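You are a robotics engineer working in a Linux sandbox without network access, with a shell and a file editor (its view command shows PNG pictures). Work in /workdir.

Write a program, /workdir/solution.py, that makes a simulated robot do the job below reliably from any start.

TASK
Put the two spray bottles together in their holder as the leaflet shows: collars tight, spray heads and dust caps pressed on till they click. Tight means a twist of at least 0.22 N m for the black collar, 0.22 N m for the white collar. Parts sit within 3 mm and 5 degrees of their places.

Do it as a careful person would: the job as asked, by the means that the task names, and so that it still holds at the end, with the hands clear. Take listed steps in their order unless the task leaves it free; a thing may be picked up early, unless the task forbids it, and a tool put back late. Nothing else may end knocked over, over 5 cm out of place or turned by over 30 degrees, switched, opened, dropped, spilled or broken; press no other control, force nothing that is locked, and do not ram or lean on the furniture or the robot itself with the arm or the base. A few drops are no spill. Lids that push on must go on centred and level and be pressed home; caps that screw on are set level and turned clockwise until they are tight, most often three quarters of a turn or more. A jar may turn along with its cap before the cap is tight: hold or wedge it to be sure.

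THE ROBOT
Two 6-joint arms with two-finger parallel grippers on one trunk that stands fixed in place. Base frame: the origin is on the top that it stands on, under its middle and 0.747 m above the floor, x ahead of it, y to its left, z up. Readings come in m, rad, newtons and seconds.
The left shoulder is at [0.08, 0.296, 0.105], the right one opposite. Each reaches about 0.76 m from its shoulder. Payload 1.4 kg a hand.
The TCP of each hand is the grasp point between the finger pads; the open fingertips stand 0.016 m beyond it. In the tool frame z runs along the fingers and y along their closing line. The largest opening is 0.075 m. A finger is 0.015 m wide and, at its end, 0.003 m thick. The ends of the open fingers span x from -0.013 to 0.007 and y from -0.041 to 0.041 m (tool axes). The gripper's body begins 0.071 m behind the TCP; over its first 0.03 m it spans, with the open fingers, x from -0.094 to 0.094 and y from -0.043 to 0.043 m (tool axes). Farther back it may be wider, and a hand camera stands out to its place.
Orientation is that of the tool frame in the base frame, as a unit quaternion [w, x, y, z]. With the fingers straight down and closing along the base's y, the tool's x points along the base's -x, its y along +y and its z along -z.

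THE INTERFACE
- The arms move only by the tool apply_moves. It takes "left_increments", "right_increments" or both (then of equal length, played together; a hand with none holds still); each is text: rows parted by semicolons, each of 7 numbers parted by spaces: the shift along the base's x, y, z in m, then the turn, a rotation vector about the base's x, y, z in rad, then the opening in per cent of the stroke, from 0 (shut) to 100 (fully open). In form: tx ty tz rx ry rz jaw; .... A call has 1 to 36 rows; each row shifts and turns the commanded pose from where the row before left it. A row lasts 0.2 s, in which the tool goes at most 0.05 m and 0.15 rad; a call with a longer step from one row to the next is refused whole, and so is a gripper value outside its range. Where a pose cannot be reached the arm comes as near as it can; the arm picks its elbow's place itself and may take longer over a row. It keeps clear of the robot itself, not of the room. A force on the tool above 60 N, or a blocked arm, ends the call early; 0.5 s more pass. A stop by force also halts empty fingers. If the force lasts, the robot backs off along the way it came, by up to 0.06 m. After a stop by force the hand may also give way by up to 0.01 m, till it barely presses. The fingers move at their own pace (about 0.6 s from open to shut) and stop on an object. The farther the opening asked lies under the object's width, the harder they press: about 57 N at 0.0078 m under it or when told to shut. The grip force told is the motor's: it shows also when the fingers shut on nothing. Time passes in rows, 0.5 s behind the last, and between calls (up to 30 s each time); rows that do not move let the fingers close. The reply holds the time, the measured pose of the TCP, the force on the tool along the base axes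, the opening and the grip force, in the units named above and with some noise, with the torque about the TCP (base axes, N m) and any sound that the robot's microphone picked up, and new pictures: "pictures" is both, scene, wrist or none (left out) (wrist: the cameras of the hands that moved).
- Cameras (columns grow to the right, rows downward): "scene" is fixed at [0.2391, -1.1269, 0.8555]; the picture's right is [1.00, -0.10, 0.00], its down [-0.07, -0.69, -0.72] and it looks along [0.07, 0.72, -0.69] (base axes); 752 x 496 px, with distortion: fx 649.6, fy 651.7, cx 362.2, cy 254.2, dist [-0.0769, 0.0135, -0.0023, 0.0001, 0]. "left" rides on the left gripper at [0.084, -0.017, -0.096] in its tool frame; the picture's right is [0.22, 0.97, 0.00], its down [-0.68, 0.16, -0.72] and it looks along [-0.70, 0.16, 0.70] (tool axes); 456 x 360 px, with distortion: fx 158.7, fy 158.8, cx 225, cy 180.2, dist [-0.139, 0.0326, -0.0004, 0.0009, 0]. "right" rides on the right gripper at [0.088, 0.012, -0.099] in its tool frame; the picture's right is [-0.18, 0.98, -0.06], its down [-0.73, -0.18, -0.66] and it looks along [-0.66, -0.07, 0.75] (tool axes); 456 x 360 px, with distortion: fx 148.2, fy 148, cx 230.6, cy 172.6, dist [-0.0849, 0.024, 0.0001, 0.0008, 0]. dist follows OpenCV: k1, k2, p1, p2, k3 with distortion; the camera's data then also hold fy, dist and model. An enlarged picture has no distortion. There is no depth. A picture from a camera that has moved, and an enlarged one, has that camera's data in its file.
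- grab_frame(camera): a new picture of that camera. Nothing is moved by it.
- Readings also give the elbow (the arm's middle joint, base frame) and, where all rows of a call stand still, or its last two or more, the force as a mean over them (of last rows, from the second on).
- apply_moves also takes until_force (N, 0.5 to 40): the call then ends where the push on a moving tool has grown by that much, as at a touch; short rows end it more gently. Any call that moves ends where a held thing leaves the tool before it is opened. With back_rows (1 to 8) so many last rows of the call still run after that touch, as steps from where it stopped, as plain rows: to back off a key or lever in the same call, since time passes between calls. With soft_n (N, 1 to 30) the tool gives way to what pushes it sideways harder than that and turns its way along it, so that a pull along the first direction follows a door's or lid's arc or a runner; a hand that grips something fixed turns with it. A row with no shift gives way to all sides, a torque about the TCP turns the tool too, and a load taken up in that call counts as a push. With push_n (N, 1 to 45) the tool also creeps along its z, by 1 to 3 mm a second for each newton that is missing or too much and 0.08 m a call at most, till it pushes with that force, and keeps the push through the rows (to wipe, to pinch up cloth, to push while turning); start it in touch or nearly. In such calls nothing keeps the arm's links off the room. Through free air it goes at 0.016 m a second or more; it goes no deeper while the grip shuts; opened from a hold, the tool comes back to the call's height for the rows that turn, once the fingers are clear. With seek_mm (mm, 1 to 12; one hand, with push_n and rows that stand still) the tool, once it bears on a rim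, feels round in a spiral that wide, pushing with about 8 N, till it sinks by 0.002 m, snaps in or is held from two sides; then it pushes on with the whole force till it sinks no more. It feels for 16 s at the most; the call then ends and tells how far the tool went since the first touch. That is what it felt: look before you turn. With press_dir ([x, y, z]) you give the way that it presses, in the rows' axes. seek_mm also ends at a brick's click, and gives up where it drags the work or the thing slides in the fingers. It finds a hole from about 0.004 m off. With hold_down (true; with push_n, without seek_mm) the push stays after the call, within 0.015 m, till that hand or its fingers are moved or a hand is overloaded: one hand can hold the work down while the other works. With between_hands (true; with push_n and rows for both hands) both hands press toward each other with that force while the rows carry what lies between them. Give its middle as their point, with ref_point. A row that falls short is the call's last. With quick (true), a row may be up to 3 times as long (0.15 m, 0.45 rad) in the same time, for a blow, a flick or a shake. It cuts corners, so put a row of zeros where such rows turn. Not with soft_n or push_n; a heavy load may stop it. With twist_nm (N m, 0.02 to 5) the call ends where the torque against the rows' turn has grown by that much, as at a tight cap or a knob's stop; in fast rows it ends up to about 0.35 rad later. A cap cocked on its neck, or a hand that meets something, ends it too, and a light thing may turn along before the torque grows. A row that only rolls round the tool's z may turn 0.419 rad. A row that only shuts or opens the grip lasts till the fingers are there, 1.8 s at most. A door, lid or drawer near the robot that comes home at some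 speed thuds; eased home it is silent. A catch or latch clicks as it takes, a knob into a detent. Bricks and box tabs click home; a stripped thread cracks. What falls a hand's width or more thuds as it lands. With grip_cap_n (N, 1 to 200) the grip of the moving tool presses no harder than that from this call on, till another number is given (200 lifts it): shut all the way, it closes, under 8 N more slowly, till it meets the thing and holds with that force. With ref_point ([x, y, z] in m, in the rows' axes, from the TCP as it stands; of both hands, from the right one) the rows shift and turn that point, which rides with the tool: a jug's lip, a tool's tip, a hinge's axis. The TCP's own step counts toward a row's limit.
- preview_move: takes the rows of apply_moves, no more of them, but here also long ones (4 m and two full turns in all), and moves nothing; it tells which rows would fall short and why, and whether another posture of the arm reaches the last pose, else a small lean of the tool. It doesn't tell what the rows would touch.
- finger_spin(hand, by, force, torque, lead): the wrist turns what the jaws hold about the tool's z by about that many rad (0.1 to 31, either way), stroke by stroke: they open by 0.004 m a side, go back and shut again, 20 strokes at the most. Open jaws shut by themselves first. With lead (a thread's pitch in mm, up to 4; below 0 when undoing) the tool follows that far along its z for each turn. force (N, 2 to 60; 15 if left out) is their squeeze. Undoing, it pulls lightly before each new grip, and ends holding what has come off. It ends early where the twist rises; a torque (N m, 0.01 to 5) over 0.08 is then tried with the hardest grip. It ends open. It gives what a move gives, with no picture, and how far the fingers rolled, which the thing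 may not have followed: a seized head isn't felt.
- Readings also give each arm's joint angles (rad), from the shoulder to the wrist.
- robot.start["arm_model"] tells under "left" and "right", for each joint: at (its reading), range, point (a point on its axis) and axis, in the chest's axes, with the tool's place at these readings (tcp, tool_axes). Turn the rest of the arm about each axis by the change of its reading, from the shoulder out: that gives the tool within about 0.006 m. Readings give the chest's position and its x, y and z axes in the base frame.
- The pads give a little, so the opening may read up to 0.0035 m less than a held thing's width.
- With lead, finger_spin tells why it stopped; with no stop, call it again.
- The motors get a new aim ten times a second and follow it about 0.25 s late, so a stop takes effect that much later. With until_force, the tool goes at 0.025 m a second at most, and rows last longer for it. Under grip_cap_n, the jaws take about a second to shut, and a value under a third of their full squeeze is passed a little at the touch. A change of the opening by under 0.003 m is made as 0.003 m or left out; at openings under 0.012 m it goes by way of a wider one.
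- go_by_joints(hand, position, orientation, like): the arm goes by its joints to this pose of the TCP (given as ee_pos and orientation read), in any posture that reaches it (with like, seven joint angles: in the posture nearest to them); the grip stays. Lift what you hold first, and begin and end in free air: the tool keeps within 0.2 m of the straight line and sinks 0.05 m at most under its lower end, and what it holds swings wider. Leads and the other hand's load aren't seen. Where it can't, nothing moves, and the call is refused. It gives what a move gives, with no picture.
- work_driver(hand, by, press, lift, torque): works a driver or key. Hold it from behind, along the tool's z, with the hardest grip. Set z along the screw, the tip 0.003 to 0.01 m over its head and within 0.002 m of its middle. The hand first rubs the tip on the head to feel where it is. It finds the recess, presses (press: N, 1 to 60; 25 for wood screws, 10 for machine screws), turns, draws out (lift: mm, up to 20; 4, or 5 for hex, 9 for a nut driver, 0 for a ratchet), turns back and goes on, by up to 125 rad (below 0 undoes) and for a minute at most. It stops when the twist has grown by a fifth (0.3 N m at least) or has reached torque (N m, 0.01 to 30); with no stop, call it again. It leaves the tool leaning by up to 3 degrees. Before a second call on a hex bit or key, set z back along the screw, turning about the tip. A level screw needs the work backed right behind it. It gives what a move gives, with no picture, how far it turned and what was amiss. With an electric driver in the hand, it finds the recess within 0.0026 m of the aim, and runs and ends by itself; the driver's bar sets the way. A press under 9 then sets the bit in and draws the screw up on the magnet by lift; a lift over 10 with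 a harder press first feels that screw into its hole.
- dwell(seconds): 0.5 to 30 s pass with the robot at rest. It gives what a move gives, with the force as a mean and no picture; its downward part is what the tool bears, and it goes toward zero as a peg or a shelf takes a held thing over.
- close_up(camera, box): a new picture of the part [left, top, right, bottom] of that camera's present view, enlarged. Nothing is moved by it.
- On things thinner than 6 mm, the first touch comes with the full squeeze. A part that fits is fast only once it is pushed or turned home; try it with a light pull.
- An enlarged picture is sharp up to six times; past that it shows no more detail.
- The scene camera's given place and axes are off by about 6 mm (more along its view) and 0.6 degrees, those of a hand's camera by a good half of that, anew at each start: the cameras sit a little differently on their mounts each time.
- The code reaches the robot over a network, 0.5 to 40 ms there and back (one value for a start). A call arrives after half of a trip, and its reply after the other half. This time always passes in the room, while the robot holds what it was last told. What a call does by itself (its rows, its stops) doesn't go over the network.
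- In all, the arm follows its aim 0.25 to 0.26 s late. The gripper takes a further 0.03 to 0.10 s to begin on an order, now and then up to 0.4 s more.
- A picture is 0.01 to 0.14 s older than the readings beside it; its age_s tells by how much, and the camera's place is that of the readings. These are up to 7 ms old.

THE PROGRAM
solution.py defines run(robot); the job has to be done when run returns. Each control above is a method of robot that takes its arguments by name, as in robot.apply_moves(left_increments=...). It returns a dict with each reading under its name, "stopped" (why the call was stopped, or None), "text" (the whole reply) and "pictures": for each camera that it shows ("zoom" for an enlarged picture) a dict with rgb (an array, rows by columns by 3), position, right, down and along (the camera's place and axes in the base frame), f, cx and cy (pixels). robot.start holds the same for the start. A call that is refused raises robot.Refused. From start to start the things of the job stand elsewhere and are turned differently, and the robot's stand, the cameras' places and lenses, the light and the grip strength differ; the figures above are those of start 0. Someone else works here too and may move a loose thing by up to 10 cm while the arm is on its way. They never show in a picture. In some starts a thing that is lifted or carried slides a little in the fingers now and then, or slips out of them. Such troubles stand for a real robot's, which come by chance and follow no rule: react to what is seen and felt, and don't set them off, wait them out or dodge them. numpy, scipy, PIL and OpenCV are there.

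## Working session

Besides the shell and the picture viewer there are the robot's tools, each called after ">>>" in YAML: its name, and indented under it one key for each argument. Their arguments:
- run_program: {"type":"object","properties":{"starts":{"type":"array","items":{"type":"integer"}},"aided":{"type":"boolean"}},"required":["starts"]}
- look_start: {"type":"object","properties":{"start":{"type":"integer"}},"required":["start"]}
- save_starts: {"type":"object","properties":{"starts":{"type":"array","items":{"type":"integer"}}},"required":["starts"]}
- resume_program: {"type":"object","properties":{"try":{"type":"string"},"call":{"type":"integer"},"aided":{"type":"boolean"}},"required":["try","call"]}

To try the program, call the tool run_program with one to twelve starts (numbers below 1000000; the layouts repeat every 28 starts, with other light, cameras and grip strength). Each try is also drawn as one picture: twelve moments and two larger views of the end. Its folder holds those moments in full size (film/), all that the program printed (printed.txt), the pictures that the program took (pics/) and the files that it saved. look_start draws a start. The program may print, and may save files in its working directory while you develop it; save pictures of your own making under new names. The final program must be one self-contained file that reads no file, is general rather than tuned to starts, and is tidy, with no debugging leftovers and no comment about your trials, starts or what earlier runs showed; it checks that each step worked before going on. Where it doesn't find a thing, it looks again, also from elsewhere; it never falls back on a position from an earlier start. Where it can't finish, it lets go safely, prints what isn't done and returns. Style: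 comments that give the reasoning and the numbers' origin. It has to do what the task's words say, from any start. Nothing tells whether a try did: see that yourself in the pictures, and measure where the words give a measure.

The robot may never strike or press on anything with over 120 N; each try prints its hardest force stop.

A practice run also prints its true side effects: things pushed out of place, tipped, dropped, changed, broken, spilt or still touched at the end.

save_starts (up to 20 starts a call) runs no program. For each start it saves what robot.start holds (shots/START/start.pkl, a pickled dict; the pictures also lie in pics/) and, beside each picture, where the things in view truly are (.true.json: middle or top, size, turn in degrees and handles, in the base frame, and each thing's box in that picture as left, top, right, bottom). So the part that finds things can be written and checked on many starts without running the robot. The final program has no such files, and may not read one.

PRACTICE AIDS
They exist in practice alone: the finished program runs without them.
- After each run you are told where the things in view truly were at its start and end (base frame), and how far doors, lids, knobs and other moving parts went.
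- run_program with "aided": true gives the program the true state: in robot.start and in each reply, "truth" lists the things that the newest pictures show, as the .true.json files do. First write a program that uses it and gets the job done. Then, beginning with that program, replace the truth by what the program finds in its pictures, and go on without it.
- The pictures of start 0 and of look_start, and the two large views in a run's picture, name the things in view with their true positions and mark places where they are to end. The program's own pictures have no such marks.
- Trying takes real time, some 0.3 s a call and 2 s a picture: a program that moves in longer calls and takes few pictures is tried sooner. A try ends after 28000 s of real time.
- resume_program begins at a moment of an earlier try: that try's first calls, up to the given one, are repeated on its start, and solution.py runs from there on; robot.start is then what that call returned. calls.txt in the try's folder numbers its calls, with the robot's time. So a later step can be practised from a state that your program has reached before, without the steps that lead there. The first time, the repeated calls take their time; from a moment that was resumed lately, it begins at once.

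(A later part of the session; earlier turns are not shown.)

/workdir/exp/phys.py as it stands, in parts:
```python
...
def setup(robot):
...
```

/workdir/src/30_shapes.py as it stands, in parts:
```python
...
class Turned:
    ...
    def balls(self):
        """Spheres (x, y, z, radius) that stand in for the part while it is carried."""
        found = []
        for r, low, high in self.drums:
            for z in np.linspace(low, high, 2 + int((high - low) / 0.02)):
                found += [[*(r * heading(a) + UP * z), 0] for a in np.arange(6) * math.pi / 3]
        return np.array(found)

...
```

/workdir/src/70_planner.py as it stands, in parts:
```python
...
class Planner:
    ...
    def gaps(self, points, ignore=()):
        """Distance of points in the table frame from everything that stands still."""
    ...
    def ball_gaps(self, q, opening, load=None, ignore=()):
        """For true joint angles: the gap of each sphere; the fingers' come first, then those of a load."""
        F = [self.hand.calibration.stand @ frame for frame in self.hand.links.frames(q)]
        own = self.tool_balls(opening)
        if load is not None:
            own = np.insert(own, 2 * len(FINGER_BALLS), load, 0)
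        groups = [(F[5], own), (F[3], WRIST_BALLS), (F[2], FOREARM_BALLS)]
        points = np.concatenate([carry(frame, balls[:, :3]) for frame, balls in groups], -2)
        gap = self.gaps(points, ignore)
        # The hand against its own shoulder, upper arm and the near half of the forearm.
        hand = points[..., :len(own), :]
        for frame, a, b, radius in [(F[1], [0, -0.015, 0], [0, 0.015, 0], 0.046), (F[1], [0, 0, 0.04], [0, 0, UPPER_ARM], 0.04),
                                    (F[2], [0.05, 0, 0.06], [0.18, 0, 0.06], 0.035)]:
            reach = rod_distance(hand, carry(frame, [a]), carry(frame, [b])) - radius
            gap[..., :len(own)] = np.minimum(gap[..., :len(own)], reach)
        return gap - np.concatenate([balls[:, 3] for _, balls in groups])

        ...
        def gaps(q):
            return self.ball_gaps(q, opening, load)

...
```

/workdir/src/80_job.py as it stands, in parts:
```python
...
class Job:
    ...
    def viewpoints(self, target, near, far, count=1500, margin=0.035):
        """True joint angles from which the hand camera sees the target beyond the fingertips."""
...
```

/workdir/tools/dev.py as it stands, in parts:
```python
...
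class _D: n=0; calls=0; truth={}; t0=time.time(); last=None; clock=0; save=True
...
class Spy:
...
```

```bash
cd /workdir && cat tools/build.py tools/dev.py tools/lib.py tools/viz.py tools/mont.py; echo ------; cat exp/phys.py; echo -----; diff exp/phys.py /tmp/e.py; ls runs; ls runs/007_start8; cat runs/007_start8/printed.txt
```

```text
import sys,glob,base64,zlib,re
# build.py [extra.py] [run label]
s=''.join(open(f).read() for f in sorted(glob.glob('/workdir/src/[0-9]*.py')))+open('/workdir/tools/dev.py').read()
if len(sys.argv)>3:
    run,label=sys.argv[2:4]
    call=int(re.search(r'CHECKPOINT %s (\d+)'%label,open(f'/workdir/runs/{run}/printed.txt').read()).group(1))
    s+='_CK=%r\n_CALL=%d\n'%(base64.b64encode(zlib.compress(open(f'/workdir/runs/{run}/ck_{label}.pkl','rb').read())),call);print('call',call)
else: s+='_CK=None\n'
s+=open(sys.argv[1]).read()
open('/workdir/solution.py','w').write(s);compile(s,'solution.py','exec')
# ---- development harness (not in the final program)
import pickle, time, os
np.set_printoptions(precision=2,suppress=True,linewidth=220)
class _D: n=0; calls=0; truth={}; t0=time.time(); last=None; clock=0; save=True
def _slim(self):
    d=dict(self.__dict__); d['fields']={}; d.pop('smooth',None); return d
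def _fat(self,d):
    self.__dict__.update(d); self.smooth=cv2.GaussianBlur(self.rgb.astype(np.float32),(0,0),0.8)
Picture.__getstate__=_slim; Picture.__setstate__=_fat
def _fmt(a):
    return '%.3f'%a if isinstance(a,(float,np.floating)) else str(a)
def trace(label,*args):
    out=[]
    for a in args:
        if isinstance(a,Fit):
            _D.n+=1; out.append('[f%d s%.2f sh%.2f su%.1f]'%(_D.n,a.score,a.share,a.surprise))
            if not _D.save: continue
            ims={};n=0
            for o,T in zip(a.outlines,a.poses):
                im=ims.setdefault(id(o.picture),(255*(o.picture.rgb/255.)**.7).astype(np.uint8))
                sup=getattr(a,'support',np.zeros(99999))[n:n+len(o.points)]; n+=len(o.points)
                for (u,v),s in zip(o.pixels(T),sup): cv2.circle(im,(int(u*16),int(v*16)),10,(0,255,0) if s>.25 else (255,0,0),-1,cv2.LINE_AA,4)
            for k,im in enumerate(list(ims.values())[::-1][:2]): cv2.imwrite('f%03d%s_%s.jpg'%(_D.n,'ab'[k],label.replace(' ','_')),im[...,::-1],[1,92])
        else: out.append(_fmt(a))
    print('#%d'%_D.calls,label,*out)
class Spy:
    def __init__(self,robot):
        self._r=robot; self.start=robot.start; self.Refused=robot.Refused; self._t(robot.start)
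    def _t(self,r):
        for t in r.get('truth') or []: _D.truth[t['name']]=t
    def __getattr__(self,n):
        if n.startswith('_'): raise AttributeError(n)
        def f(**k):
            _D.calls+=1; r=getattr(self._r,n)(**k); self._t(r); _D.last=r
            if n not in('close_up','grab_frame'):
                odd=[l for l in r['text'].split('\n') if not l.startswith(('clock','left_','right_','chest','left joints','right joints'))]
                if odd and n!='preview_move': print('#%d'%_D.calls,'   >>',n,' | '.join(odd)[:400])
            return r
        return f
    def __reduce__(self): return (int,())
def tru(name):
    t=_D.truth.get(name)
    return t and 'TRUE %s z%s yaw %d tilt %d'%(t['centre'],t['foot_top_z'],t['yaw'],t['tilt'])
class _P(pickle.Pickler):
    def persistent_id(self,o):
        if isinstance(o,type) and globals().get(o.__name__) is o and o.__module__==Picture.__module__: return o.__name__
class _U(pickle.Unpickler):
    def persistent_load(self,n): return globals()[n]
def dump(o,name):
    with open(name,'wb') as f: _P(f).dump(o)
def undump(f): return _U(open(f,'rb') if isinstance(f,str) else f).load()
def checkpoint(job,label):
    dump(job,'ck_%s.pkl'%label); print('CHECKPOINT',label,_D.calls,'real %.0f'%(time.time()-_D.t0))
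def restore(robot):
    import base64,io,zlib
    job=undump(io.BytesIO(zlib.decompress(base64.b64decode(_CK)))); job.robot=job.hand.robot=robot; _D.calls=_CALL
    return job
import glob,sys,pickle,time,json
sys.path.insert(0,'/workdir/tools')
for _f in sorted(glob.glob('/workdir/src/[0-9]*.py')): exec(compile(open(_f).read(),_f,'exec'))
exec(open('/workdir/tools/dev.py').read()); _D.save=False
from viz import mont,lift,overlay
np.set_printoptions(precision=3,suppress=True,linewidth=200)
import numpy as np, cv2
def mont(ims,cols,out='/tmp/m.png',size=None,labels=None):
    if size: ims=[cv2.resize(i,(size,int(i.shape[0]*size/i.shape[1])),interpolation=cv2.INTER_AREA) for i in ims]
    h=max(i.shape[0] for i in ims);w=max(i.shape[1] for i in ims)
    M=np.zeros((h*((len(ims)+cols-1)//cols),w*cols,3),np.uint8)
    for k,i in enumerate(ims):
        if i.ndim==2: i=np.dstack([i]*3)
        y,x=h*(k//cols),w*(k%cols); M[y:y+i.shape[0],x:x+i.shape[1]]=i
        cv2.putText(M,str(labels[k] if labels else k),(x+2,y+12),0,.42,(255,255,0),1)
    cv2.imwrite(out,M[...,::-1])
def lift(i,g=.6): return (255*(i/255.)**g).astype(np.uint8)
def overlay(fit,k=0,up=1,g=.8):
    o=fit.outlines[k]; im=lift(o.picture.rgb,g).copy()
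    if up!=1: im=cv2.resize(im,None,fx=up,fy=up,interpolation=cv2.INTER_CUBIC)
    n=0
    for oo,T in zip(fit.outlines,fit.poses):
        sup=getattr(fit,'support',np.zeros(9999))[n:n+len(oo.points)]; n+=len(oo.points)
        if oo.picture is not o.picture: continue
        for (u,v),s in zip(oo.pixels(T),sup):
            cv2.circle(im,(int(((u+.5)*up-.5)*16),int(((v+.5)*up-.5)*16)),12,(0,255,0) if s>.25 else (255,0,0),-1,cv2.LINE_AA,4)
    return im
import sys
from PIL import Image
# mont.py out cols scale files...
out,cols,sc=sys.argv[1],int(sys.argv[2]),float(sys.argv[3]); fs=sys.argv[4:]
ims=[Image.open(f).convert('RGB') for f in fs]
ims=[i.resize((int(i.width*sc),int(i.height*sc)),Image.LANCZOS) for i in ims]
w=max(i.width for i in ims);h=max(i.height for i in ims)
im=Image.new('RGB',(w*cols,h*((len(ims)+cols-1)//cols)))
from PIL import ImageDraw
d=ImageDraw.Draw(im)
for k,i in enumerate(ims):
    im.paste(i,(w*(k%cols),h*(k//cols))); d.text((w*(k%cols)+2,h*(k//cols)+2),fs[k].split('/')[-1][:-4],fill=(255,255,0))
im.save(out)
------
FLOOR={'bottle':.042,'pump':.003,'collar':.002,'head':.002,'cap':.012}
def grasp(kind,psi,phi):
    psi,phi=np.broadcast_arrays(psi,phi)
    R=about(2,psi)@about(1,-phi)@FINGERS_DOWN
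    if kind=='cap':
        pad=np.array([0,0,.009]); return pose(R,UP*.021-R@pad)
    pad=np.stack([.0005+.004*np.sin(phi),0*phi,.014+0*phi],-1)
    p=-(R@pad[...,None])[...,0]
    low=np.minimum((R@[.007,0,.016])[...,2],(R@[-.006,0,.016])[...,2])
    p[...,2]=FLOOR[kind]-low
    return pose(R,p)
LIFT={'bottle':.04,'pump':.092,'collar':.045,'head':.025,'cap':.045}
OPEN={'bottle':.065,'pump':.03,'collar':.045,'head':.032,'cap':.042}
def plan(job,part,seat,target):
    k=part.kind;pl=job.planner
    psi,phi=np.meshgrid(np.arange(0,360,10)*DEG,np.arange(-90,91,5)*DEG)
    def rate(W,ign,psi,lift):
        T=W@grasp(k,psi,phi);cost=np.zeros(psi.shape)
        for h in(0,lift):
            q=job.calibration.joints(shifted(T,UP*h));sl=pl.slack(q);ok=(sl>.04)&np.isfinite(cost)
            g=np.full(psi.shape,-1.);bg=pl.ball_gaps(q[ok],OPEN[k],ignore=ign);n=len(FINGER_BALLS)
            bg[:,[0,1,2,3,n,n+1,n+2,n+3]]+=.015;g[ok]=bg.min(-1)
            cost+=np.where(ok&(g>.005),np.maximum(0,.2-sl)*3+np.maximum(0,.02-g)*30+.1*np.abs(q[...,5])+.3*(q[...,4]-math.pi/2)**2,np.inf)
        return cost
    pp=psi
    if k=='cap':
        y=part.pose[:3,:3].T@np.cross(UP,part.pose[:3,2]);pp=math.atan2(y[1],y[0])+math.pi/2+math.pi*(psi>=math.pi)
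    a=rate(part.pose,[part],pp,LIFT[k]);b=rate(seat,[part]+target,psi,LIFT[k])
    tot=a.min(1)+b.min(1)+np.abs(phi[:,0]);i=tot.argmin()
    trace('plan',part.name,phi[np.isfinite(tot),0]/DEG,'->',phi[i,0]/DEG,tot[i])
    return pp[i,a[i].argmin()],psi[i,b[i].argmin()],phi[i,0]
def settle(job,T,tol=.0005,n=4):
    h=job.hand
    for i in range(n):
        d=between(h.tool,T)
        if norm(d[:3])<tol: break
        h.play([d*[.8,.8,.8,.5,.5,.5],np.zeros(6)])
    trace('settle',i,between(h.tool,T)*1e3)
def region(t,W=None,grow=.008):
    c=t.shape.corners; return carry(t.pose if W is None else W,np.vstack([c+grow*unit(c-t.shape.middle)]))
def refit(job,t,reach=.012,zs=.002):
    pts=region(t,grow=reach)
    if t.kind=='pump': pts=pts[pts[:,2]>t.pose[2,3]-.01]
    pic=job.hand.look(pts);C=inverse(pic.eye);bl=job.blockers(pic,t);best=None
    for T in likely_places(pic,t.shape,C@t.pose,bl,reach):
        W=pic.eye@T
        sp=[.02,.02,zs,.003,.003,.2 if t.kind=='cap' else 1e-4]
        m=carry(W,t.shape.middle);ray=m-pic.eye[:3,3];x0=between(t.pose,W);x0[:3]-=ray*x0[2]/ray[2]*(abs(unit(ray)[2])>.3)
        f=Fit([(pic,t.shape,bl)],lambda x:[C@nudged(t.pose,x)],sp,x0,reaches=(10,7,4,2.5))
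        if best is None or f.score>best.score: best=f
    t.pose=nudged(t.pose,best.x);trace('see '+t.name,best,best.x*1e3,t.pose[:3,3]*1e3)
def inhand(job,t,sp=(.002,.002,.002,.03,.1,.03)):
    h=job.hand;pic=h.look(region(t,h.tool@t.grip));C=inverse(job.calibration.mount)
    P=pose(np.eye(3),[0,0,.01]);Q=inverse(P)@t.grip
    f=Fit([(pic,t.shape,pic.masks)],lambda x:[C@nudged(P,x)@Q],sp,reaches=(14,10,7,4,2.5))
    t.grip=nudged(P,f.x)@Q;W=h.tool@t.grip
    trace('inhand '+t.name,f,f.x*1e3,'axis',W[:3,2]/DEG,'mid',carry(inverse(job.calibration.stand)@W,t.shape.middle)*1e3,tru(t.name),'w',h.opening*1e3)
def pick(job,t,seat,target,force):
    h=job.hand;k=t.kind;p1,p2,phi=plan(job,t,seat,target);G=grasp(k,p1,phi)
    h.asked_opening=OPEN[k]
    def back(d):
        T=t.pose@G; return shifted(T,unit(UP-T[:3,2])*d)
    job.planner.travel(job.calibration.joints(back(.06 if k=='bottle' else .035)))
    refit(job,t,.015,.004)
    h.line(back(.014));refit(job,t,.006)
    h.line(t.pose@G,.04);settle(job,t.pose@G,.0008)
    t.grip=inverse(h.tool)@t.pose
    r=h.grip(0,grip_cap_n=force);trace('gripped',h.opening*1e3,r[h.side+'_gripper_force'],h.force)
    t.pose=None;inhand(job,t)
    h.line(shifted(h.tool,UP*LIFT[k]),.06);inhand(job,t)
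    t.seat=seat@upright([0,0,0],p2-p1)
def hover(job,t,d):
    h=job.hand;b=t.shape.balls();b[:,:3]=carry(t.grip,b[:,:3])
    T=shifted(t.seat,UP*d)@inverse(t.grip)
    job.planner.travel(job.calibration.joints(T),b,.15);inhand(job,t)
    over(job,t,d)
def over(job,t,d,tol=.0004):
    T=shifted(t.seat,UP*d)@inverse(t.grip);job.hand.line(T,.04);settle(job,T,tol,6)
def where(job,t,label=''):
    h=job.hand;W=h.tool@t.grip;trace('at '+label,(W[:3,3]-t.seat[:3,3])*1e3,'axis',W[:2,2]/DEG,'F',h.force,'w',h.opening*1e3)
def down(job,t,d,n,**o):
    for i in range(n):
        r=job.hand.glide(np.r_[0,0,-d,0,0,0],.02,**o);where(job,t)
        if r['stopped'] or job.hand.force[2]>8: break
def shot(job,label,c=None,s=.03):
    c=job.hand.tool[:3,3] if c is None else c
    p=close_up(job.robot,'scene',job.scene,carry(inverse(job.calibration.scene),c+box_corners(*[(-s,s)]*3)))
    _D.n+=1;cv2.imwrite('f%03ds_%s.jpg'%(_D.n,label),(255*(p.rgb/255.)**.7).astype(np.uint8)[:,62:-62,::-1][::1,::1])
def release(job,t,up=.04):
    h=job.hand;t.pose=h.tool@t.grip;h.aim=h.read;h.grip(h.opening+.012);h.line(shifted(h.tool,UP*up))
def setup(robot):
    T=_D.truth
    side='left' if T['amber glass bottle']['centre'][1]>0 else 'right'
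    job=Job(robot,side);zt=T['amber glass bottle']['foot_top_z'][0]
    job.scene=Picture(robot.start['pictures']['scene'])
    H={0.29:(.367,-.357,-37),0.302:(.26,-.302,-48)}[T['amber glass bottle']['centre'][0]]
    job.holder=job.add('holder','holder',upright([H[0],H[1],0],H[2]*DEG));job.calibration.first_holder=job.holder.pose
    job.P={}
    for n,t in T.items():
        k=n.split()[-1];c=np.array(t['centre'])-UP*zt;S=job.shapes.get(k)
        W=upright([c[0],c[1],t['foot_top_z'][1]-zt-.023 if k=='pump' else 0],t['yaw']*DEG if k in('rack','leaflet') else 0)
        if k=='cap': W=pose(about(2,t['yaw']*DEG)@about(1,math.pi/2),c)@upright(-S.middle)
        job.P[n]=job.add(n,k,W)
        if k=='leaflet': job.P[n].shape=Blocks(1,[(t['size'][0]*1e3,t['size'][1]*1e3,0,t['size'][2]*1e3,0)],[],10)
    job.calibrate()
    trace('cal',{k:(v*1e3).round(1).tolist() for k,v in job.calibration.value.items()},norm(job.calibration.misfits()))
    return job
-----
107a108,117
> def run(robot):
>     robot=Spy(robot);job=setup(robot);checkpoint(job,'cal');h=job.hand;s=job.calibration.scale
>     for n,x in(('amber glass bottle',-1),('blue glass bottle',1)):
>         t=job.P[n];seat=upright(carry(job.holder.pose,[x*.0327*s,0,.0075*s]))
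>         pick(job,t,seat,[],30);hover(job,t,.04);over(job,t,.021);shot(job,'over',seat[:3,3]+UP*.02,.035)
>         down(job,t,.004,8);release(job,t,.06);t.pose=seat;refit(job,t,.006,.004);trace(tru(n))
>     checkpoint(job,'bottles')
>     t=job.P['black spray pump'];b=job.P['amber glass bottle'];seat=upright(carry(b.pose,UP*b.shape.top))
>     pick(job,t,seat,[b],30);shot(job,'pump',h.tool[:3,3]-UP*.04,.05);hover(job,t,.092);shot(job,'pump',h.tool[:3,3]-UP*.06,.05)
>     checkpoint(job,'pumpover')
003_start4
004_start8
005_start8
006_start1
006_start4
006_start8
007_start8
film
film.png
pics
printed.txt
solution.py
Traceback (most recent call last):
  File "solution.py", line 1199, in run
    robot=Spy(robot);job=setup(robot);checkpoint(job,'cal');h=job.hand;s=job.calibration.scale
                         ~~~~~^^^^^^^
  File "solution.py", line 1195, in setup
    job.calibrate()
    ~~~~~~~~~~~~~^^
  File "solution.py", line 1023, in calibrate
    used.append(q[np.argmax(novelty - 0.3 * norm(q - used[-1]))])
                  ~~~~~~~~~^^^^^^^^^^^^^^^^^^^^^^^^^^^^^^^^^^^^
ValueError: attempt to get argmax of an empty sequence
```

View /workdir/start0/pics/000_scene.png

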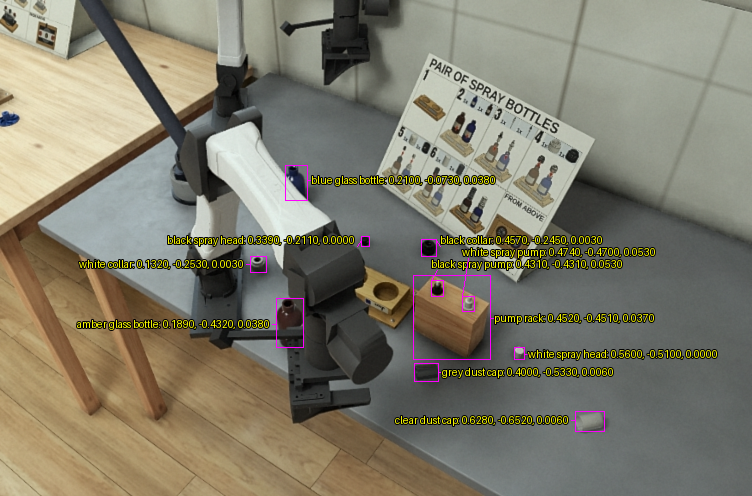

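```bash
cd /workdir && cat > /tmp/t1.py <<'E'
import sys; sys.path.insert(0,'/workdir/tools')
exec(open('/workdir/tools/lib.py').read())
exec(open('/workdir/exp/phys.py').read())
st,side,H,extra,log=pickle.load(open('/workdir/runs/006_start8/log.pkl','rb'))
class R: start=st; Refused=Exception
robot=Spy(R)
Job.calibrate=lambda s:None
try: job=setup(robot)
except Exception as e: print(e)
import traceback
T=_D.truth
print({k:(v['centre'],v['size'],v['yaw']) for k,v in T.items()})
print(job.planner.ball_gaps(job.hand.joints,.075)*1e3)
for m in (0,.01,.02,.035):
    t=time.time();q,e=job.viewpoints(job.holder.middle,.17,.36,margin=m);print(m,len(q),time.time()-t)
E
python /tmp/t1.py
```

```text
#0 cal {'offset': [0.0, 0.0, 0.0, 0.0, 0.0, 0.0], 'flex': [0.0, 0.7, 1.5, 3.0, 3.0, 0.0], 'play': [2.0, 2.0], 'stand': [5.0, 0.0, 0.0], 'mount': [0.0, 0.0, 0.0, 0.0, 0.0, 0.0], 'scene': [0.0, 0.0, 0.0, 0.0, 0.0, 0.0], 'holder': [0.0, 0.0, 0.0], 'scale': [1000.0]} 0.000
{'amber glass bottle': ([0.29, -0.251, 0.036], [0.044, 0.044, 0.091], 67.0), 'black spray pump': ([0.544, -0.414, 0.051], [0.02, 0.02, 0.105], 13.0), 'blue glass bottle': ([0.431, -0.306, 0.036], [0.044, 0.044, 0.091], 78.0), 'white spray pump': ([0.499, -0.378, 0.051], [0.02, 0.02, 0.105], 38.0), 'black collar': ([0.238, -0.326, 0.001], [0.028, 0.028, 0.02], 161.0), 'black spray head': ([0.255, -0.428, -0.002], [0.014, 0.014, 0.014], -52.0), 'grey dust cap': ([0.479, -0.213, 0.003], [0.025, 0.025, 0.034], -29.0), 'white collar': ([0.434, -0.438, 0.001], [0.028, 0.028, 0.02], 13.0), 'white spray head': ([0.382, -0.544, -0.002], [0.014, 0.014, 0.014], 159.0), 'clear dust cap': ([0.399, -0.492, 0.003], [0.025, 0.025, 0.034], -132.0), 'pump rack': ([0.521, -0.396, 0.035], [0.106, 0.054, 0.089], -39.0), 'leaflet': ([0.495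, -0.061, 0.123], [0.418, 0.192, 0.264], -31.0)}
[109.449 109.326 119.939 119.739 133.432 133.276 133.108 147.406 147.205 147.004 142.63  154.458 159.867 131.732 147.61  153.095 161.094 109.276 109.153 119.762 119.561 133.245 133.089 132.922
 147.202 147.001 146.8   160.158 159.901 159.645 173.128 172.804 172.474 175.161 140.864 128.557 121.732 143.803 131.693 124.989 154.595 143.155 136.859 122.16   87.652  56.418  27.824 130.907
 120.554 105.863 248.668 291.782 317.09  212.147 264.037 286.682 296.089 311.766]
0 234 0.030825138092041016
0.01 230 0.03199338912963867
0.02 191 0.030002593994140625
0.035 71 0.031516075134277344
```

```bash
cd /workdir && python - <<'E'
s=open('src/70_planner.py').read()
s=s.replace("""        # The hand against its own shoulder, upper arm and the near half of the forearm.
""","""        # The hand against its own shoulder, upper arm and the near half of the forearm. These places
        # are known far better than the room's, so the gaps count threefold.
""").replace("gap[..., :len(own)] = np.minimum(gap[..., :len(own)], reach)\n        return gap - np.concatenate([balls[:, 3] for _, balls in groups])","gap[..., :len(own)] = np.minimum(gap[..., :len(own)], 3 * (reach - own[:, 3]))\n        return gap").replace("gap = self.gaps(points, ignore)\n","gap = self.gaps(points, ignore) - np.concatenate([balls[:, 3] for _, balls in groups])\n")
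open('src/70_planner.py','w').write(s)
E
sed -i 's/(0,.01,.02,.035)/(0,.035,.06)/' /tmp/t1.py; python /tmp/t1.py | tail -3; cp /tmp/e.py exp/e1.py; python tools/build.py exp/e1.py
```

```text
0 234 0.03161883354187012
0.035 176 0.0327303409576416
0.06 93 0.03035759925842285
```

>>> run_program:
  starts: [8]
  aided: true

```text
start 8: the program ran to its end; ended at 138 s after 131 calls; force stops 0; side effects: mist vinegar pump is still touched; picture: runs/008_start8/film.png
truly, at the start (base frame, m): amber glass bottle middle [0.29, -0.251, 0.036], turned 67.0 degrees; black spray pump middle [0.544, -0.414, 0.051], turned 13.0 degrees; blue glass bottle middle [0.431, -0.306, 0.036], turned 78.0 degrees; white spray pump middle [0.499, -0.378, 0.051], turned 38.0 degrees; black collar middle [0.238, -0.326, 0.001], turned 161.0 degrees; black spray head middle [0.255, -0.428, -0.002], turned -52.0 degrees; grey dust cap middle [0.479, -0.213, 0.003], turned -29.0 degrees; white collar middle [0.434, -0.438, 0.001], turned 13.0 degrees; white spray head middle [0.382, -0.544, -0.002], turned 159.0 degrees; clear dust cap middle [0.399, -0.492, 0.003], turned -132.0 degrees; pump rack middle [0.521, -0.396, 0.035], turned -39.0 degrees; leaflet middle [0.495, -0.061, 0.123], turned -31.0 degrees
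truly, at the end (base frame, m): amber glass bottle middle [0.327, -0.339, 0.044], turned 43.0 degrees; black spray pump middle [0.324, -0.339, 0.152], turned 13.0 degrees; blue glass bottle middle [0.38, -0.378, 0.044], turned 108.0 degrees; white spray pump middle [0.493, -0.374, 0.051], turned 37.0 degrees; black collar middle [0.238, -0.326, 0.001], turned 161.0 degrees; black spray head middle [0.255, -0.428, -0.002], turned -52.0 degrees; grey dust cap middle [0.479, -0.213, 0.003], turned -29.0 degrees; white collar middle [0.434, -0.438, 0.001], turned 13.0 degrees; white spray head middle [0.382, -0.544, -0.002], turned 159.0 degrees; clear dust cap middle [0.399, -0.492, 0.003], turned -132.0 degrees; pump rack middle [0.515, -0.392, 0.035], turned -39.0 degrees; leaflet middle [0.495, -0.061, 0.123], turned -31.0 degrees
3 su0.2] [-0.21 -0.07  0.18  1.65 -0.72 -0.2 ] axis [ 0.9   0.18 57.29] mid [ 440.77 -303.79   56.6 ] TRUE [0.427, -0.306, 0.061] z[0.015, 0.107] yaw 78 tilt 1 w 43.300
#88 inhand blue glass bottle [f24 s0.50 sh0.83 su0.3] [-0.23  0.03  0.56 -3.33  7.1   0.26] axis [ 0.71  0.05 57.29] mid [ 392.64 -373.78   68.76] TRUE [0.378, -0.376, 0.073] z[0.028, 0.119] yaw 108 tilt 1 w 43.300
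#95 settle 5 [-0.36  0.35 -0.22  0.4   2.97 -3.27]
#99 settle 3 [ 0.15  0.    0.11 -0.48 -4.96  0.05]
#101 at  [ 1.14 -0.21 19.28] axis [-0.05  0.01] F [ 0.5 -0.2 -1. ] w 43.300
#102 at  [-0.82  0.19 14.92] axis [ 0.17 -0.02] F [ 0.  -0.1 -1.5] w 43.300
#103 at  [ 0.32 -0.02 11.78] axis [-0.05  0.01] F [ 0.5  0.2 -1.3] w 43.300
#104 at  [ 0.19 -0.03  7.35] axis [ 0.06 -0.  ] F [ 0.6  0.2 -1.2] w 43.300
#105 at  [ 0.42 -0.08  3.45] axis [ 0.06 -0.  ] F [-0.5 -0.5 -0.7] w 43.300
#106 at  [ 0.41 -0.06 -0.45] axis [ 0.06 -0.  ] F [ 0.   1.2 -1.1] w 43.300
#107 at  [ 0.7  -0.11 -1.06] axis [ 0.06 -0.  ] F [ 0.8 -0.8  1.9] w 43.300
#108 at  [ 0.7  -0.11 -1.16] axis [ 0.06 -0.  ] F [ 1.2 -0.8  6.2] w 43.300
#111 see blue glass bottle [f26 s0.51 sh0.70 su0.7] [ 0.66 -0.19 -1.34  1.61  0.63 -0.  ] [ 393.7  -375.39    6.18]
#111 TRUE [0.38, -0.378, 0.044] z[-0.002, 0.089] yaw 108 tilt 0
CHECKPOINT bottles 111 real 92
#111 plan black spray pump [-45. -40. -35. -30.  30.  35.  40.  45.  50.  55.  60.  65.  70.  75.  80.] -> 30.000 0.601
#113 see black spray pump [f27 s0.52 sh0.59 su0.7] [14.44  1.83 -0.47  0.    0.15  0.  ] [ 558.44 -412.17   88.53]
#115 see black spray pump [f28 s0.58 sh0.49 su0.1] [ 0.66  0.31  0.03  0.24 -0.02 -0.  ] [ 559.11 -411.86   88.56]
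#120 settle 3 [ 0.7  -0.42  2.97 -0.24 -7.88  3.77]
#121 gripped 10.700 28.600 [-0.9   0.13 -0.05]
#122 inhand black spray pump [f29 s0.19 sh0.83 su1.4] [ 2.08 -0.25  1.46  0.4  51.65 -0.14] axis [ 2.76 -0.52 57.23] mid [ 557.   -411.55   44.87] TRUE [0.544, -0.414, 0.051] z[-0.002, 0.103] yaw 13 tilt 0 w 10.700
#124 inhand black spray pump [f30 s0.48 sh0.83 su1.3] [   0.47    0.09   -0.32   10.28 -121.2    -5.71] axis [-4.33  1.34 57.12] mid [ 561.66 -411.94  131.55] TRUE [0.548, -0.415, 0.135] z[0.083, 0.188] yaw 13 tilt 0 w 10.700
#127 inhand black spray pump [f32 s0.47 sh0.83 su0.2] [ -0.05   0.02   0.1    2.85 -14.35  -1.35] axis [-0.74 -0.01 57.29] mid [ 343.74 -337.97  141.11] TRUE [0.326, -0.339, 0.146] z[0.092, 0.199] yaw 13 tilt 4 w 10.700
#130 settle 2 [-0.2   0.3   0.05  2.26  1.44  7.77]
CHECKPOINT pumpover 131 real 108
```

```bash
cd /workdir; cat runs/008_start8/printed.txt | cut -c1-330 | head -60; ls runs/008_start8
```

```text
#2 holder [f1 s0.85 sh0.98 su0.7]
#4 holder [f2 s0.79 sh1.00 su0.4]
#6 holder [f3 s0.82 sh1.00 su0.7]
#12 fingers [f4 s0.58 sh0.71 su1.4] [  0.68   1.19  -0.7   -5.5  -12.98  -1.59]
#14 holder [f5 s0.85 sh1.00 su0.3]
#16 holder [f6 s0.84 sh0.99 su0.2]
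#18 holder [f7 s0.86 sh0.99 su0.2]
#20 holder [f8 s0.84 sh0.98 su0.3]
#22 holder [f9 s0.84 sh1.00 su0.3]
#28 fingers [f10 s0.56 sh0.72 su1.4] [  0.02   0.14  -0.14  -6.65 -11.68  -3.95]
#30 holder [f11 s0.80 sh0.97 su0.4]
#32 holder [f12 s0.80 sh1.00 su0.3]
#32 cal {'offset': [-0.1, -2.6, 1.2, -61.9, -11.9, 25.4], 'flex': [0.0, 0.8, 0.2, 5.7, 10.1, 0.0], 'play': [1.8, 1.8], 'stand': [10.0, 0.2, -9.0], 'mount': [-2.4, -2.1, 4.1, -0.7, 3.7, -5.1], 'scene': [-0.0, -0.0, 0.0, 0.0, 0.0, 0.0], 'holder': [-0.3, 1.3, 7.3], 'scale': [1003.0]} [2.8  3.29 1.69 1.94 2.7  1.97 1.81 3.17 1.08 2.
CHECKPOINT cal 32 real 30
#32 plan amber glass bottle [-55. -50. -45. -40. -35. -30. -25. -20. -15. -10.  -5.   0.   5.  10.  15.  20.  25.  30.  35.  40.  45.  50.  55.  60.] -> 0.000 0.014
#34 see amber glass bottle [f13 s0.57 sh1.00 su1.0] [13.69  2.57 -1.84  1.3   0.39  0.  ] [ 303.69 -248.43   -1.84]
#36 see amber glass bottle [f14 s0.49 sh1.00 su0.3] [ 0.16 -0.06  0.43  0.65  0.21 -0.  ] [ 303.85 -248.49   -1.41]
#41 settle 3 [ 0.56  0.27  0.88  1.21 -2.64  1.54]
#42 gripped 43.300 29.800 [-0.39 -0.01 -0.15]
#43 inhand amber glass bottle [f15 s0.50 sh0.81 su0.9] [ 1.27 -0.6  -1.03  2.75 -4.74 -0.02] axis [-0.32 -0.08 57.29] mid [ 303.29 -249.     33.47] TRUE [0.29, -0.252, 0.036] z[-0.009, 0.081] yaw 67 tilt 0 w 43.300
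#45 inhand amber glass bottle [f16 s0.50 sh0.81 su0.4] [-0.49 -0.07  0.63 -1.98  3.58 -0.07] axis [ 0.36 -0.07 57.29] mid [ 303.83 -249.24   68.82] TRUE [0.29, -0.252, 0.072] z[0.026, 0.117] yaw 67 tilt 0 w 43.300
#47 inhand amber glass bottle [f17 s0.49 sh0.82 su0.2] [ 0.47  0.09  0.01  0.63 -2.26  0.07] axis [-0.1   0.07 57.3 ] mid [ 341.17 -334.23   80.22] TRUE [0.327, -0.337, 0.083] z[0.038, 0.129] yaw 43 tilt 0 w 42.900
#54 settle 5 [ 0.35  1.03  0.66 -0.75 -1.58  3.15]
#61 settle 5 [-0.71 -0.29  0.26 -0.81 -1.57 -1.36]
#63 at  [-1.65  0.55 16.95] axis [ 0.43 -0.07] F [ 0.8 -0.7 -1.7] w 42.900
#64 at  [-0.44  0.37 14.14] axis [ 0.09 -0.04] F [-1.  -0.1 -0.1] w 42.900
#65 at  [-0.39  0.12 10.19] axis [-0.14 -0.02] F [ 0.   0.6 -0.3] w 42.900
#66 at  [-0.87  0.09  5.99] axis [-0.14 -0.02] F [ 0.4 -0.7 -0.7] w 42.900
#67 at  [-0.25 -0.4   2.59] axis [-0.14 -0.02] F [-0.3  1.   0.3] w 42.900
#68 at  [-0.36 -0.34 -0.11] axis [-0.14 -0.02] F [ 1.4 -0.8  0.8] w 42.900
#69 at  [ 0.06 -0.39 -0.28] axis [-0.25 -0.01] F [ 0.1 -0.2  3.2] w 42.900
#70 at  [ 0.07 -0.61 -0.38] axis [-0.25 -0.01] F [ 0.1 -0.7  7. ] w 42.900
#73 see amber glass bottle [f19 s0.49 sh0.72 su0.6] [-0.41 -0.67 -1.01  1.37  0.95 -0.  ] [ 339.96 -336.78    6.52]
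#73 TRUE [0.327, -0.339, 0.044] z[-0.002, 0.089] yaw 43 tilt 0
#73 plan blue glass bottle [-55. -45. -40. -25. -20. -15. -10.  -5.   0.   5.  10.  15.  20.  25.  30.  35.  40.  45.  50.  55.  60.] -> 5.000 0.224
#75 see blue glass bottle [f20 s0.45 sh1.00 su1.0] [14.15  1.83 -1.45  1.24 -1.32  0.  ] [ 445.15 -304.17   -1.45]
#77 see blue glass bottle [f21 s0.39 sh1.00 su0.5] [-0.33  0.13  0.45  1.3  -0.59  0.  ] [ 444.82 -304.03   -1.  ]
#82 settle 3 [-1.74 -0.19 -0.25 -1.28  2.57 -3.81]
#83 gripped 43.300 29.900 [-0.77  0.09 -0.07]
#84 inhand blue glass bottle [f22 s0.44 sh0.83 su0.5] [ 0.2   0.76 -0.58 -0.72 -4.47  0.43] axis [-0.27 -0.01 57.3 ] mid [ 444.92 -303.64   31.9 ] TRUE [0.431, -0.306, 0.036] z[-0.009, 0.081] yaw 78 tilt 0 w 43.300
#86 inhand blue glass bottle [f23 s0.52 sh0.83 su0.2] [-0.21 -0.07  0.18  1.65 -0.72 -0.2 ] axis [ 0.9   0.18 57.29] mid [ 440.77 -303.79   56.6 ] TRUE [0.427, -0.306, 0.061] z[0.015, 0.107] yaw 78 tilt 1 w 43.300
#88 inhand blue glass bottle [f24 s0.50 sh0.83 su0.3] [-0.23  0.03  0.56 -3.33  7.1   0.26] axis [ 0.71  0.05 57.29] mid [ 392.64 -373.78   68.76] TRUE [0.378, -0.376, 0.073] z[0.028, 0.119] yaw 108 tilt 1 w 43.300
#95 settle 5 [-0.36  0.35 -0.22  0.4   2.97 -3.27]
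#99 settle 3 [ 0.15  0.    0.11 -0.48 -4.96  0.05]
#101 at  [ 1.14 -0.21 19.28] axis [-0.05  0.01] F [ 0.5 -0.2 -1. ] w 43.300
#102 at  [-0.82  0.19 14.92] axis [ 0.17 -0.02] F [ 0.  -0.1 -1.5] w 43.300
#103 at  [ 0.32 -0.02 11.78] axis [-0.05  0.01] F [ 0.5  0.2 -1.3] w 43.300
#104 at  [ 0.19 -0.03  7.35] axis [ 0.06 -0.  ] F [ 0.6  0.2 -1.2] w 43.300
#105 at  [ 0.42 -0.08  3.45] axis [ 0.06 -0.  ] F [-0.5 -0.5 -0.7] w 43.300
#106 at  [ 0.41 -0.06 -0.45] axis [ 0.06 -0.  ] F [ 0.   1.2 -1.1] w 43.300
#107 at  [ 0.7  -0.11 -1.06] axis [ 0.06 -0.  ] F [ 0.8 -0.8  1.9] w 43.300
#108 at  [ 0.7  -0.11 -1.16] axis [ 0.06 -0.  ] F [ 1.2 -0.8  6.2] w 43.300
#111 see blue glass bottle [f26 s0.51 sh0.70 su0.7] [ 0.66 -0.19 -1.34  1.61  0.63 -0.  ] [ 393.7  -375.39    6.18]
#111 TRUE [0.38, -0.378, 0.044] z[-0.002, 0.089] yaw 108 tilt 0
CHECKPOINT bottles 111 real 92
#111 plan black spray pump [-45. -40. -35. -30.  30.  35.  40.  45.  50.  55.  60.  65.  70.  75.  80.] -> 30.000 0.601
#113 see black spray pump [f27 s0.52 sh0.59 su0.7] [14.44  1.83 -0.47  0.    0.15  0.  ] [ 558.44 -412.17   88.53]
#115 see black spray pump [f28 s0.58 sh0.49 su0.1] [ 0.66  0.31  0.03  0.24 -0.02 -0.  ] [ 559.11 -411.86   88.56]
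#120 settle 3 [ 0.7  -0.42  2.97 -0.24 -7.88  3.77]
#121 gripped 10.700 28.600 [-0.9   0.13 -0.05]
calls.txt
ck_bottles.pkl
ck_cal.pkl
ck_pumpover.pkl
f001a_holder.jpg
f002a_holder.jpg
f003a_holder.jpg
f004a_fingers.jpg
f004b_fingers.jpg
f005a_holder.jpg
f006a_holder.jpg
f007a_holder.jpg
f008a_holder.jpg
f009a_holder.jpg
f010a_fingers.jpg
f010b_fingers.jpg
f011a_holder.jpg
f012a_holder.jpg
f013a_see_amber_glass_bottle.jpg
f014a_see_amber_glass_bottle.jpg
f015a_inhand_amber_glass_bottle.jpg
f016a_inhand_amber_glass_bottle.jpg
f017a_inhand_amber_glass_bottle.jpg
f018s_over.jpg
f019a_see_amber_glass_bottle.jpg
f020a_see_blue_glass_bottle.jpg
f021a_see_blue_glass_bottle.jpg
f022a_inhand_blue_glass_bottle.jpg
f023a_inhand_blue_glass_bottle.jpg
f024a_inhand_blue_glass_bottle.jpg
f025s_over.jpg
f026a_see_blue_glass_bottle.jpg
f027a_see_black_spray_pump.jpg
f028a_see_black_spray_pump.jpg
f029a_inhand_black_spray_pump.jpg
f030a_inhand_black_spray_pump.jpg
f031s_pump.jpg
f032a_inhand_black_spray_pump.jpg
f033s_pump.jpg
film
film.png
pics
printed.txt
solution.py
```

View /workdir/runs/008_start8/film.png

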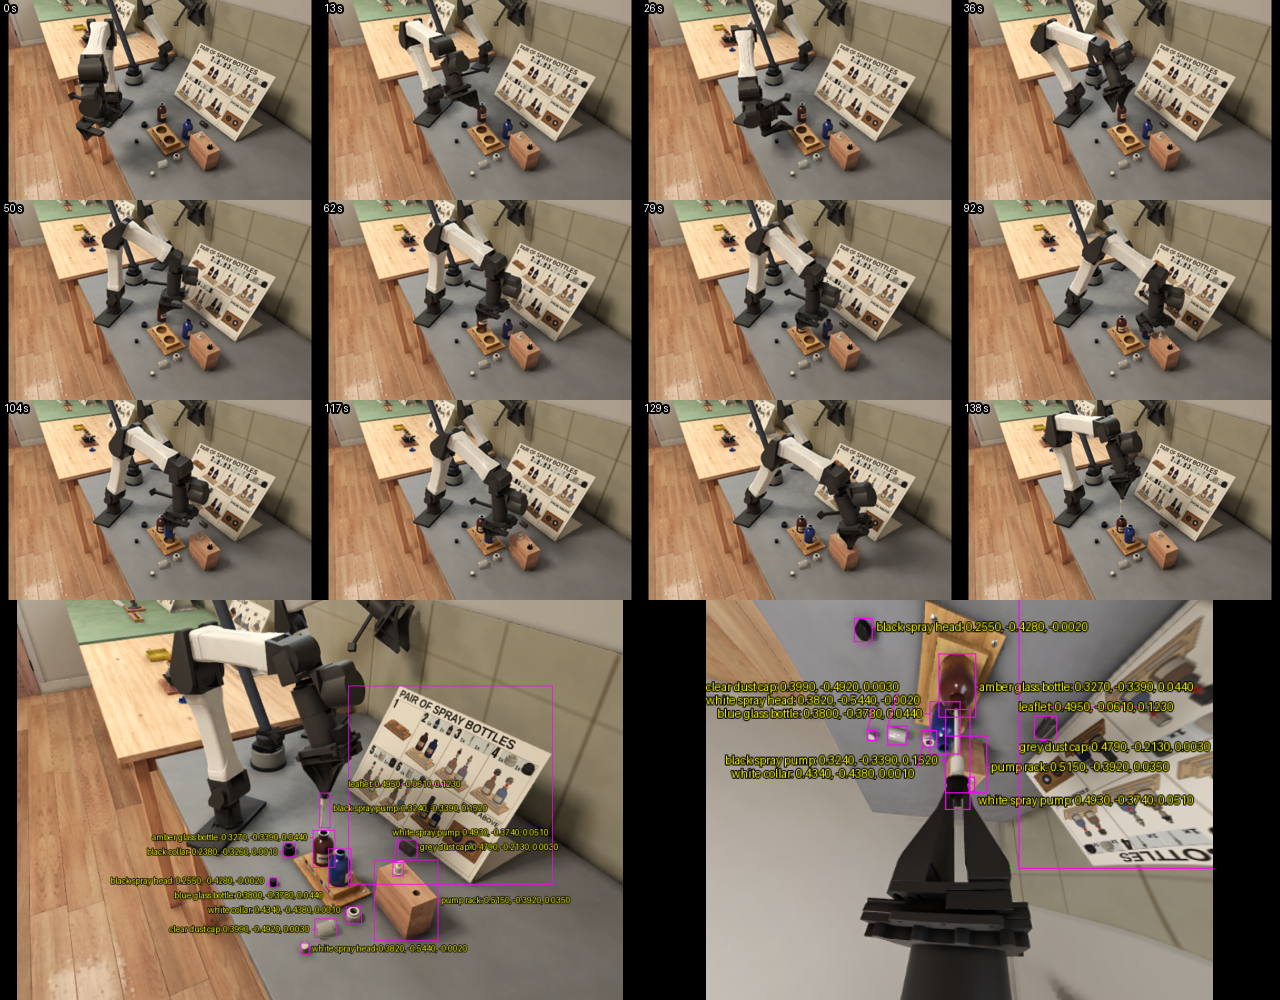

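```bash
cd /workdir/runs/008_start8 && python ../../tools/mont.py /tmp/m.png 4 0.9 f014a* f017a* f018s* f019a* f027a* f028a* f029a* f030a* f031s* f032a* f033s* f004a*
```

```text
(no output)
```

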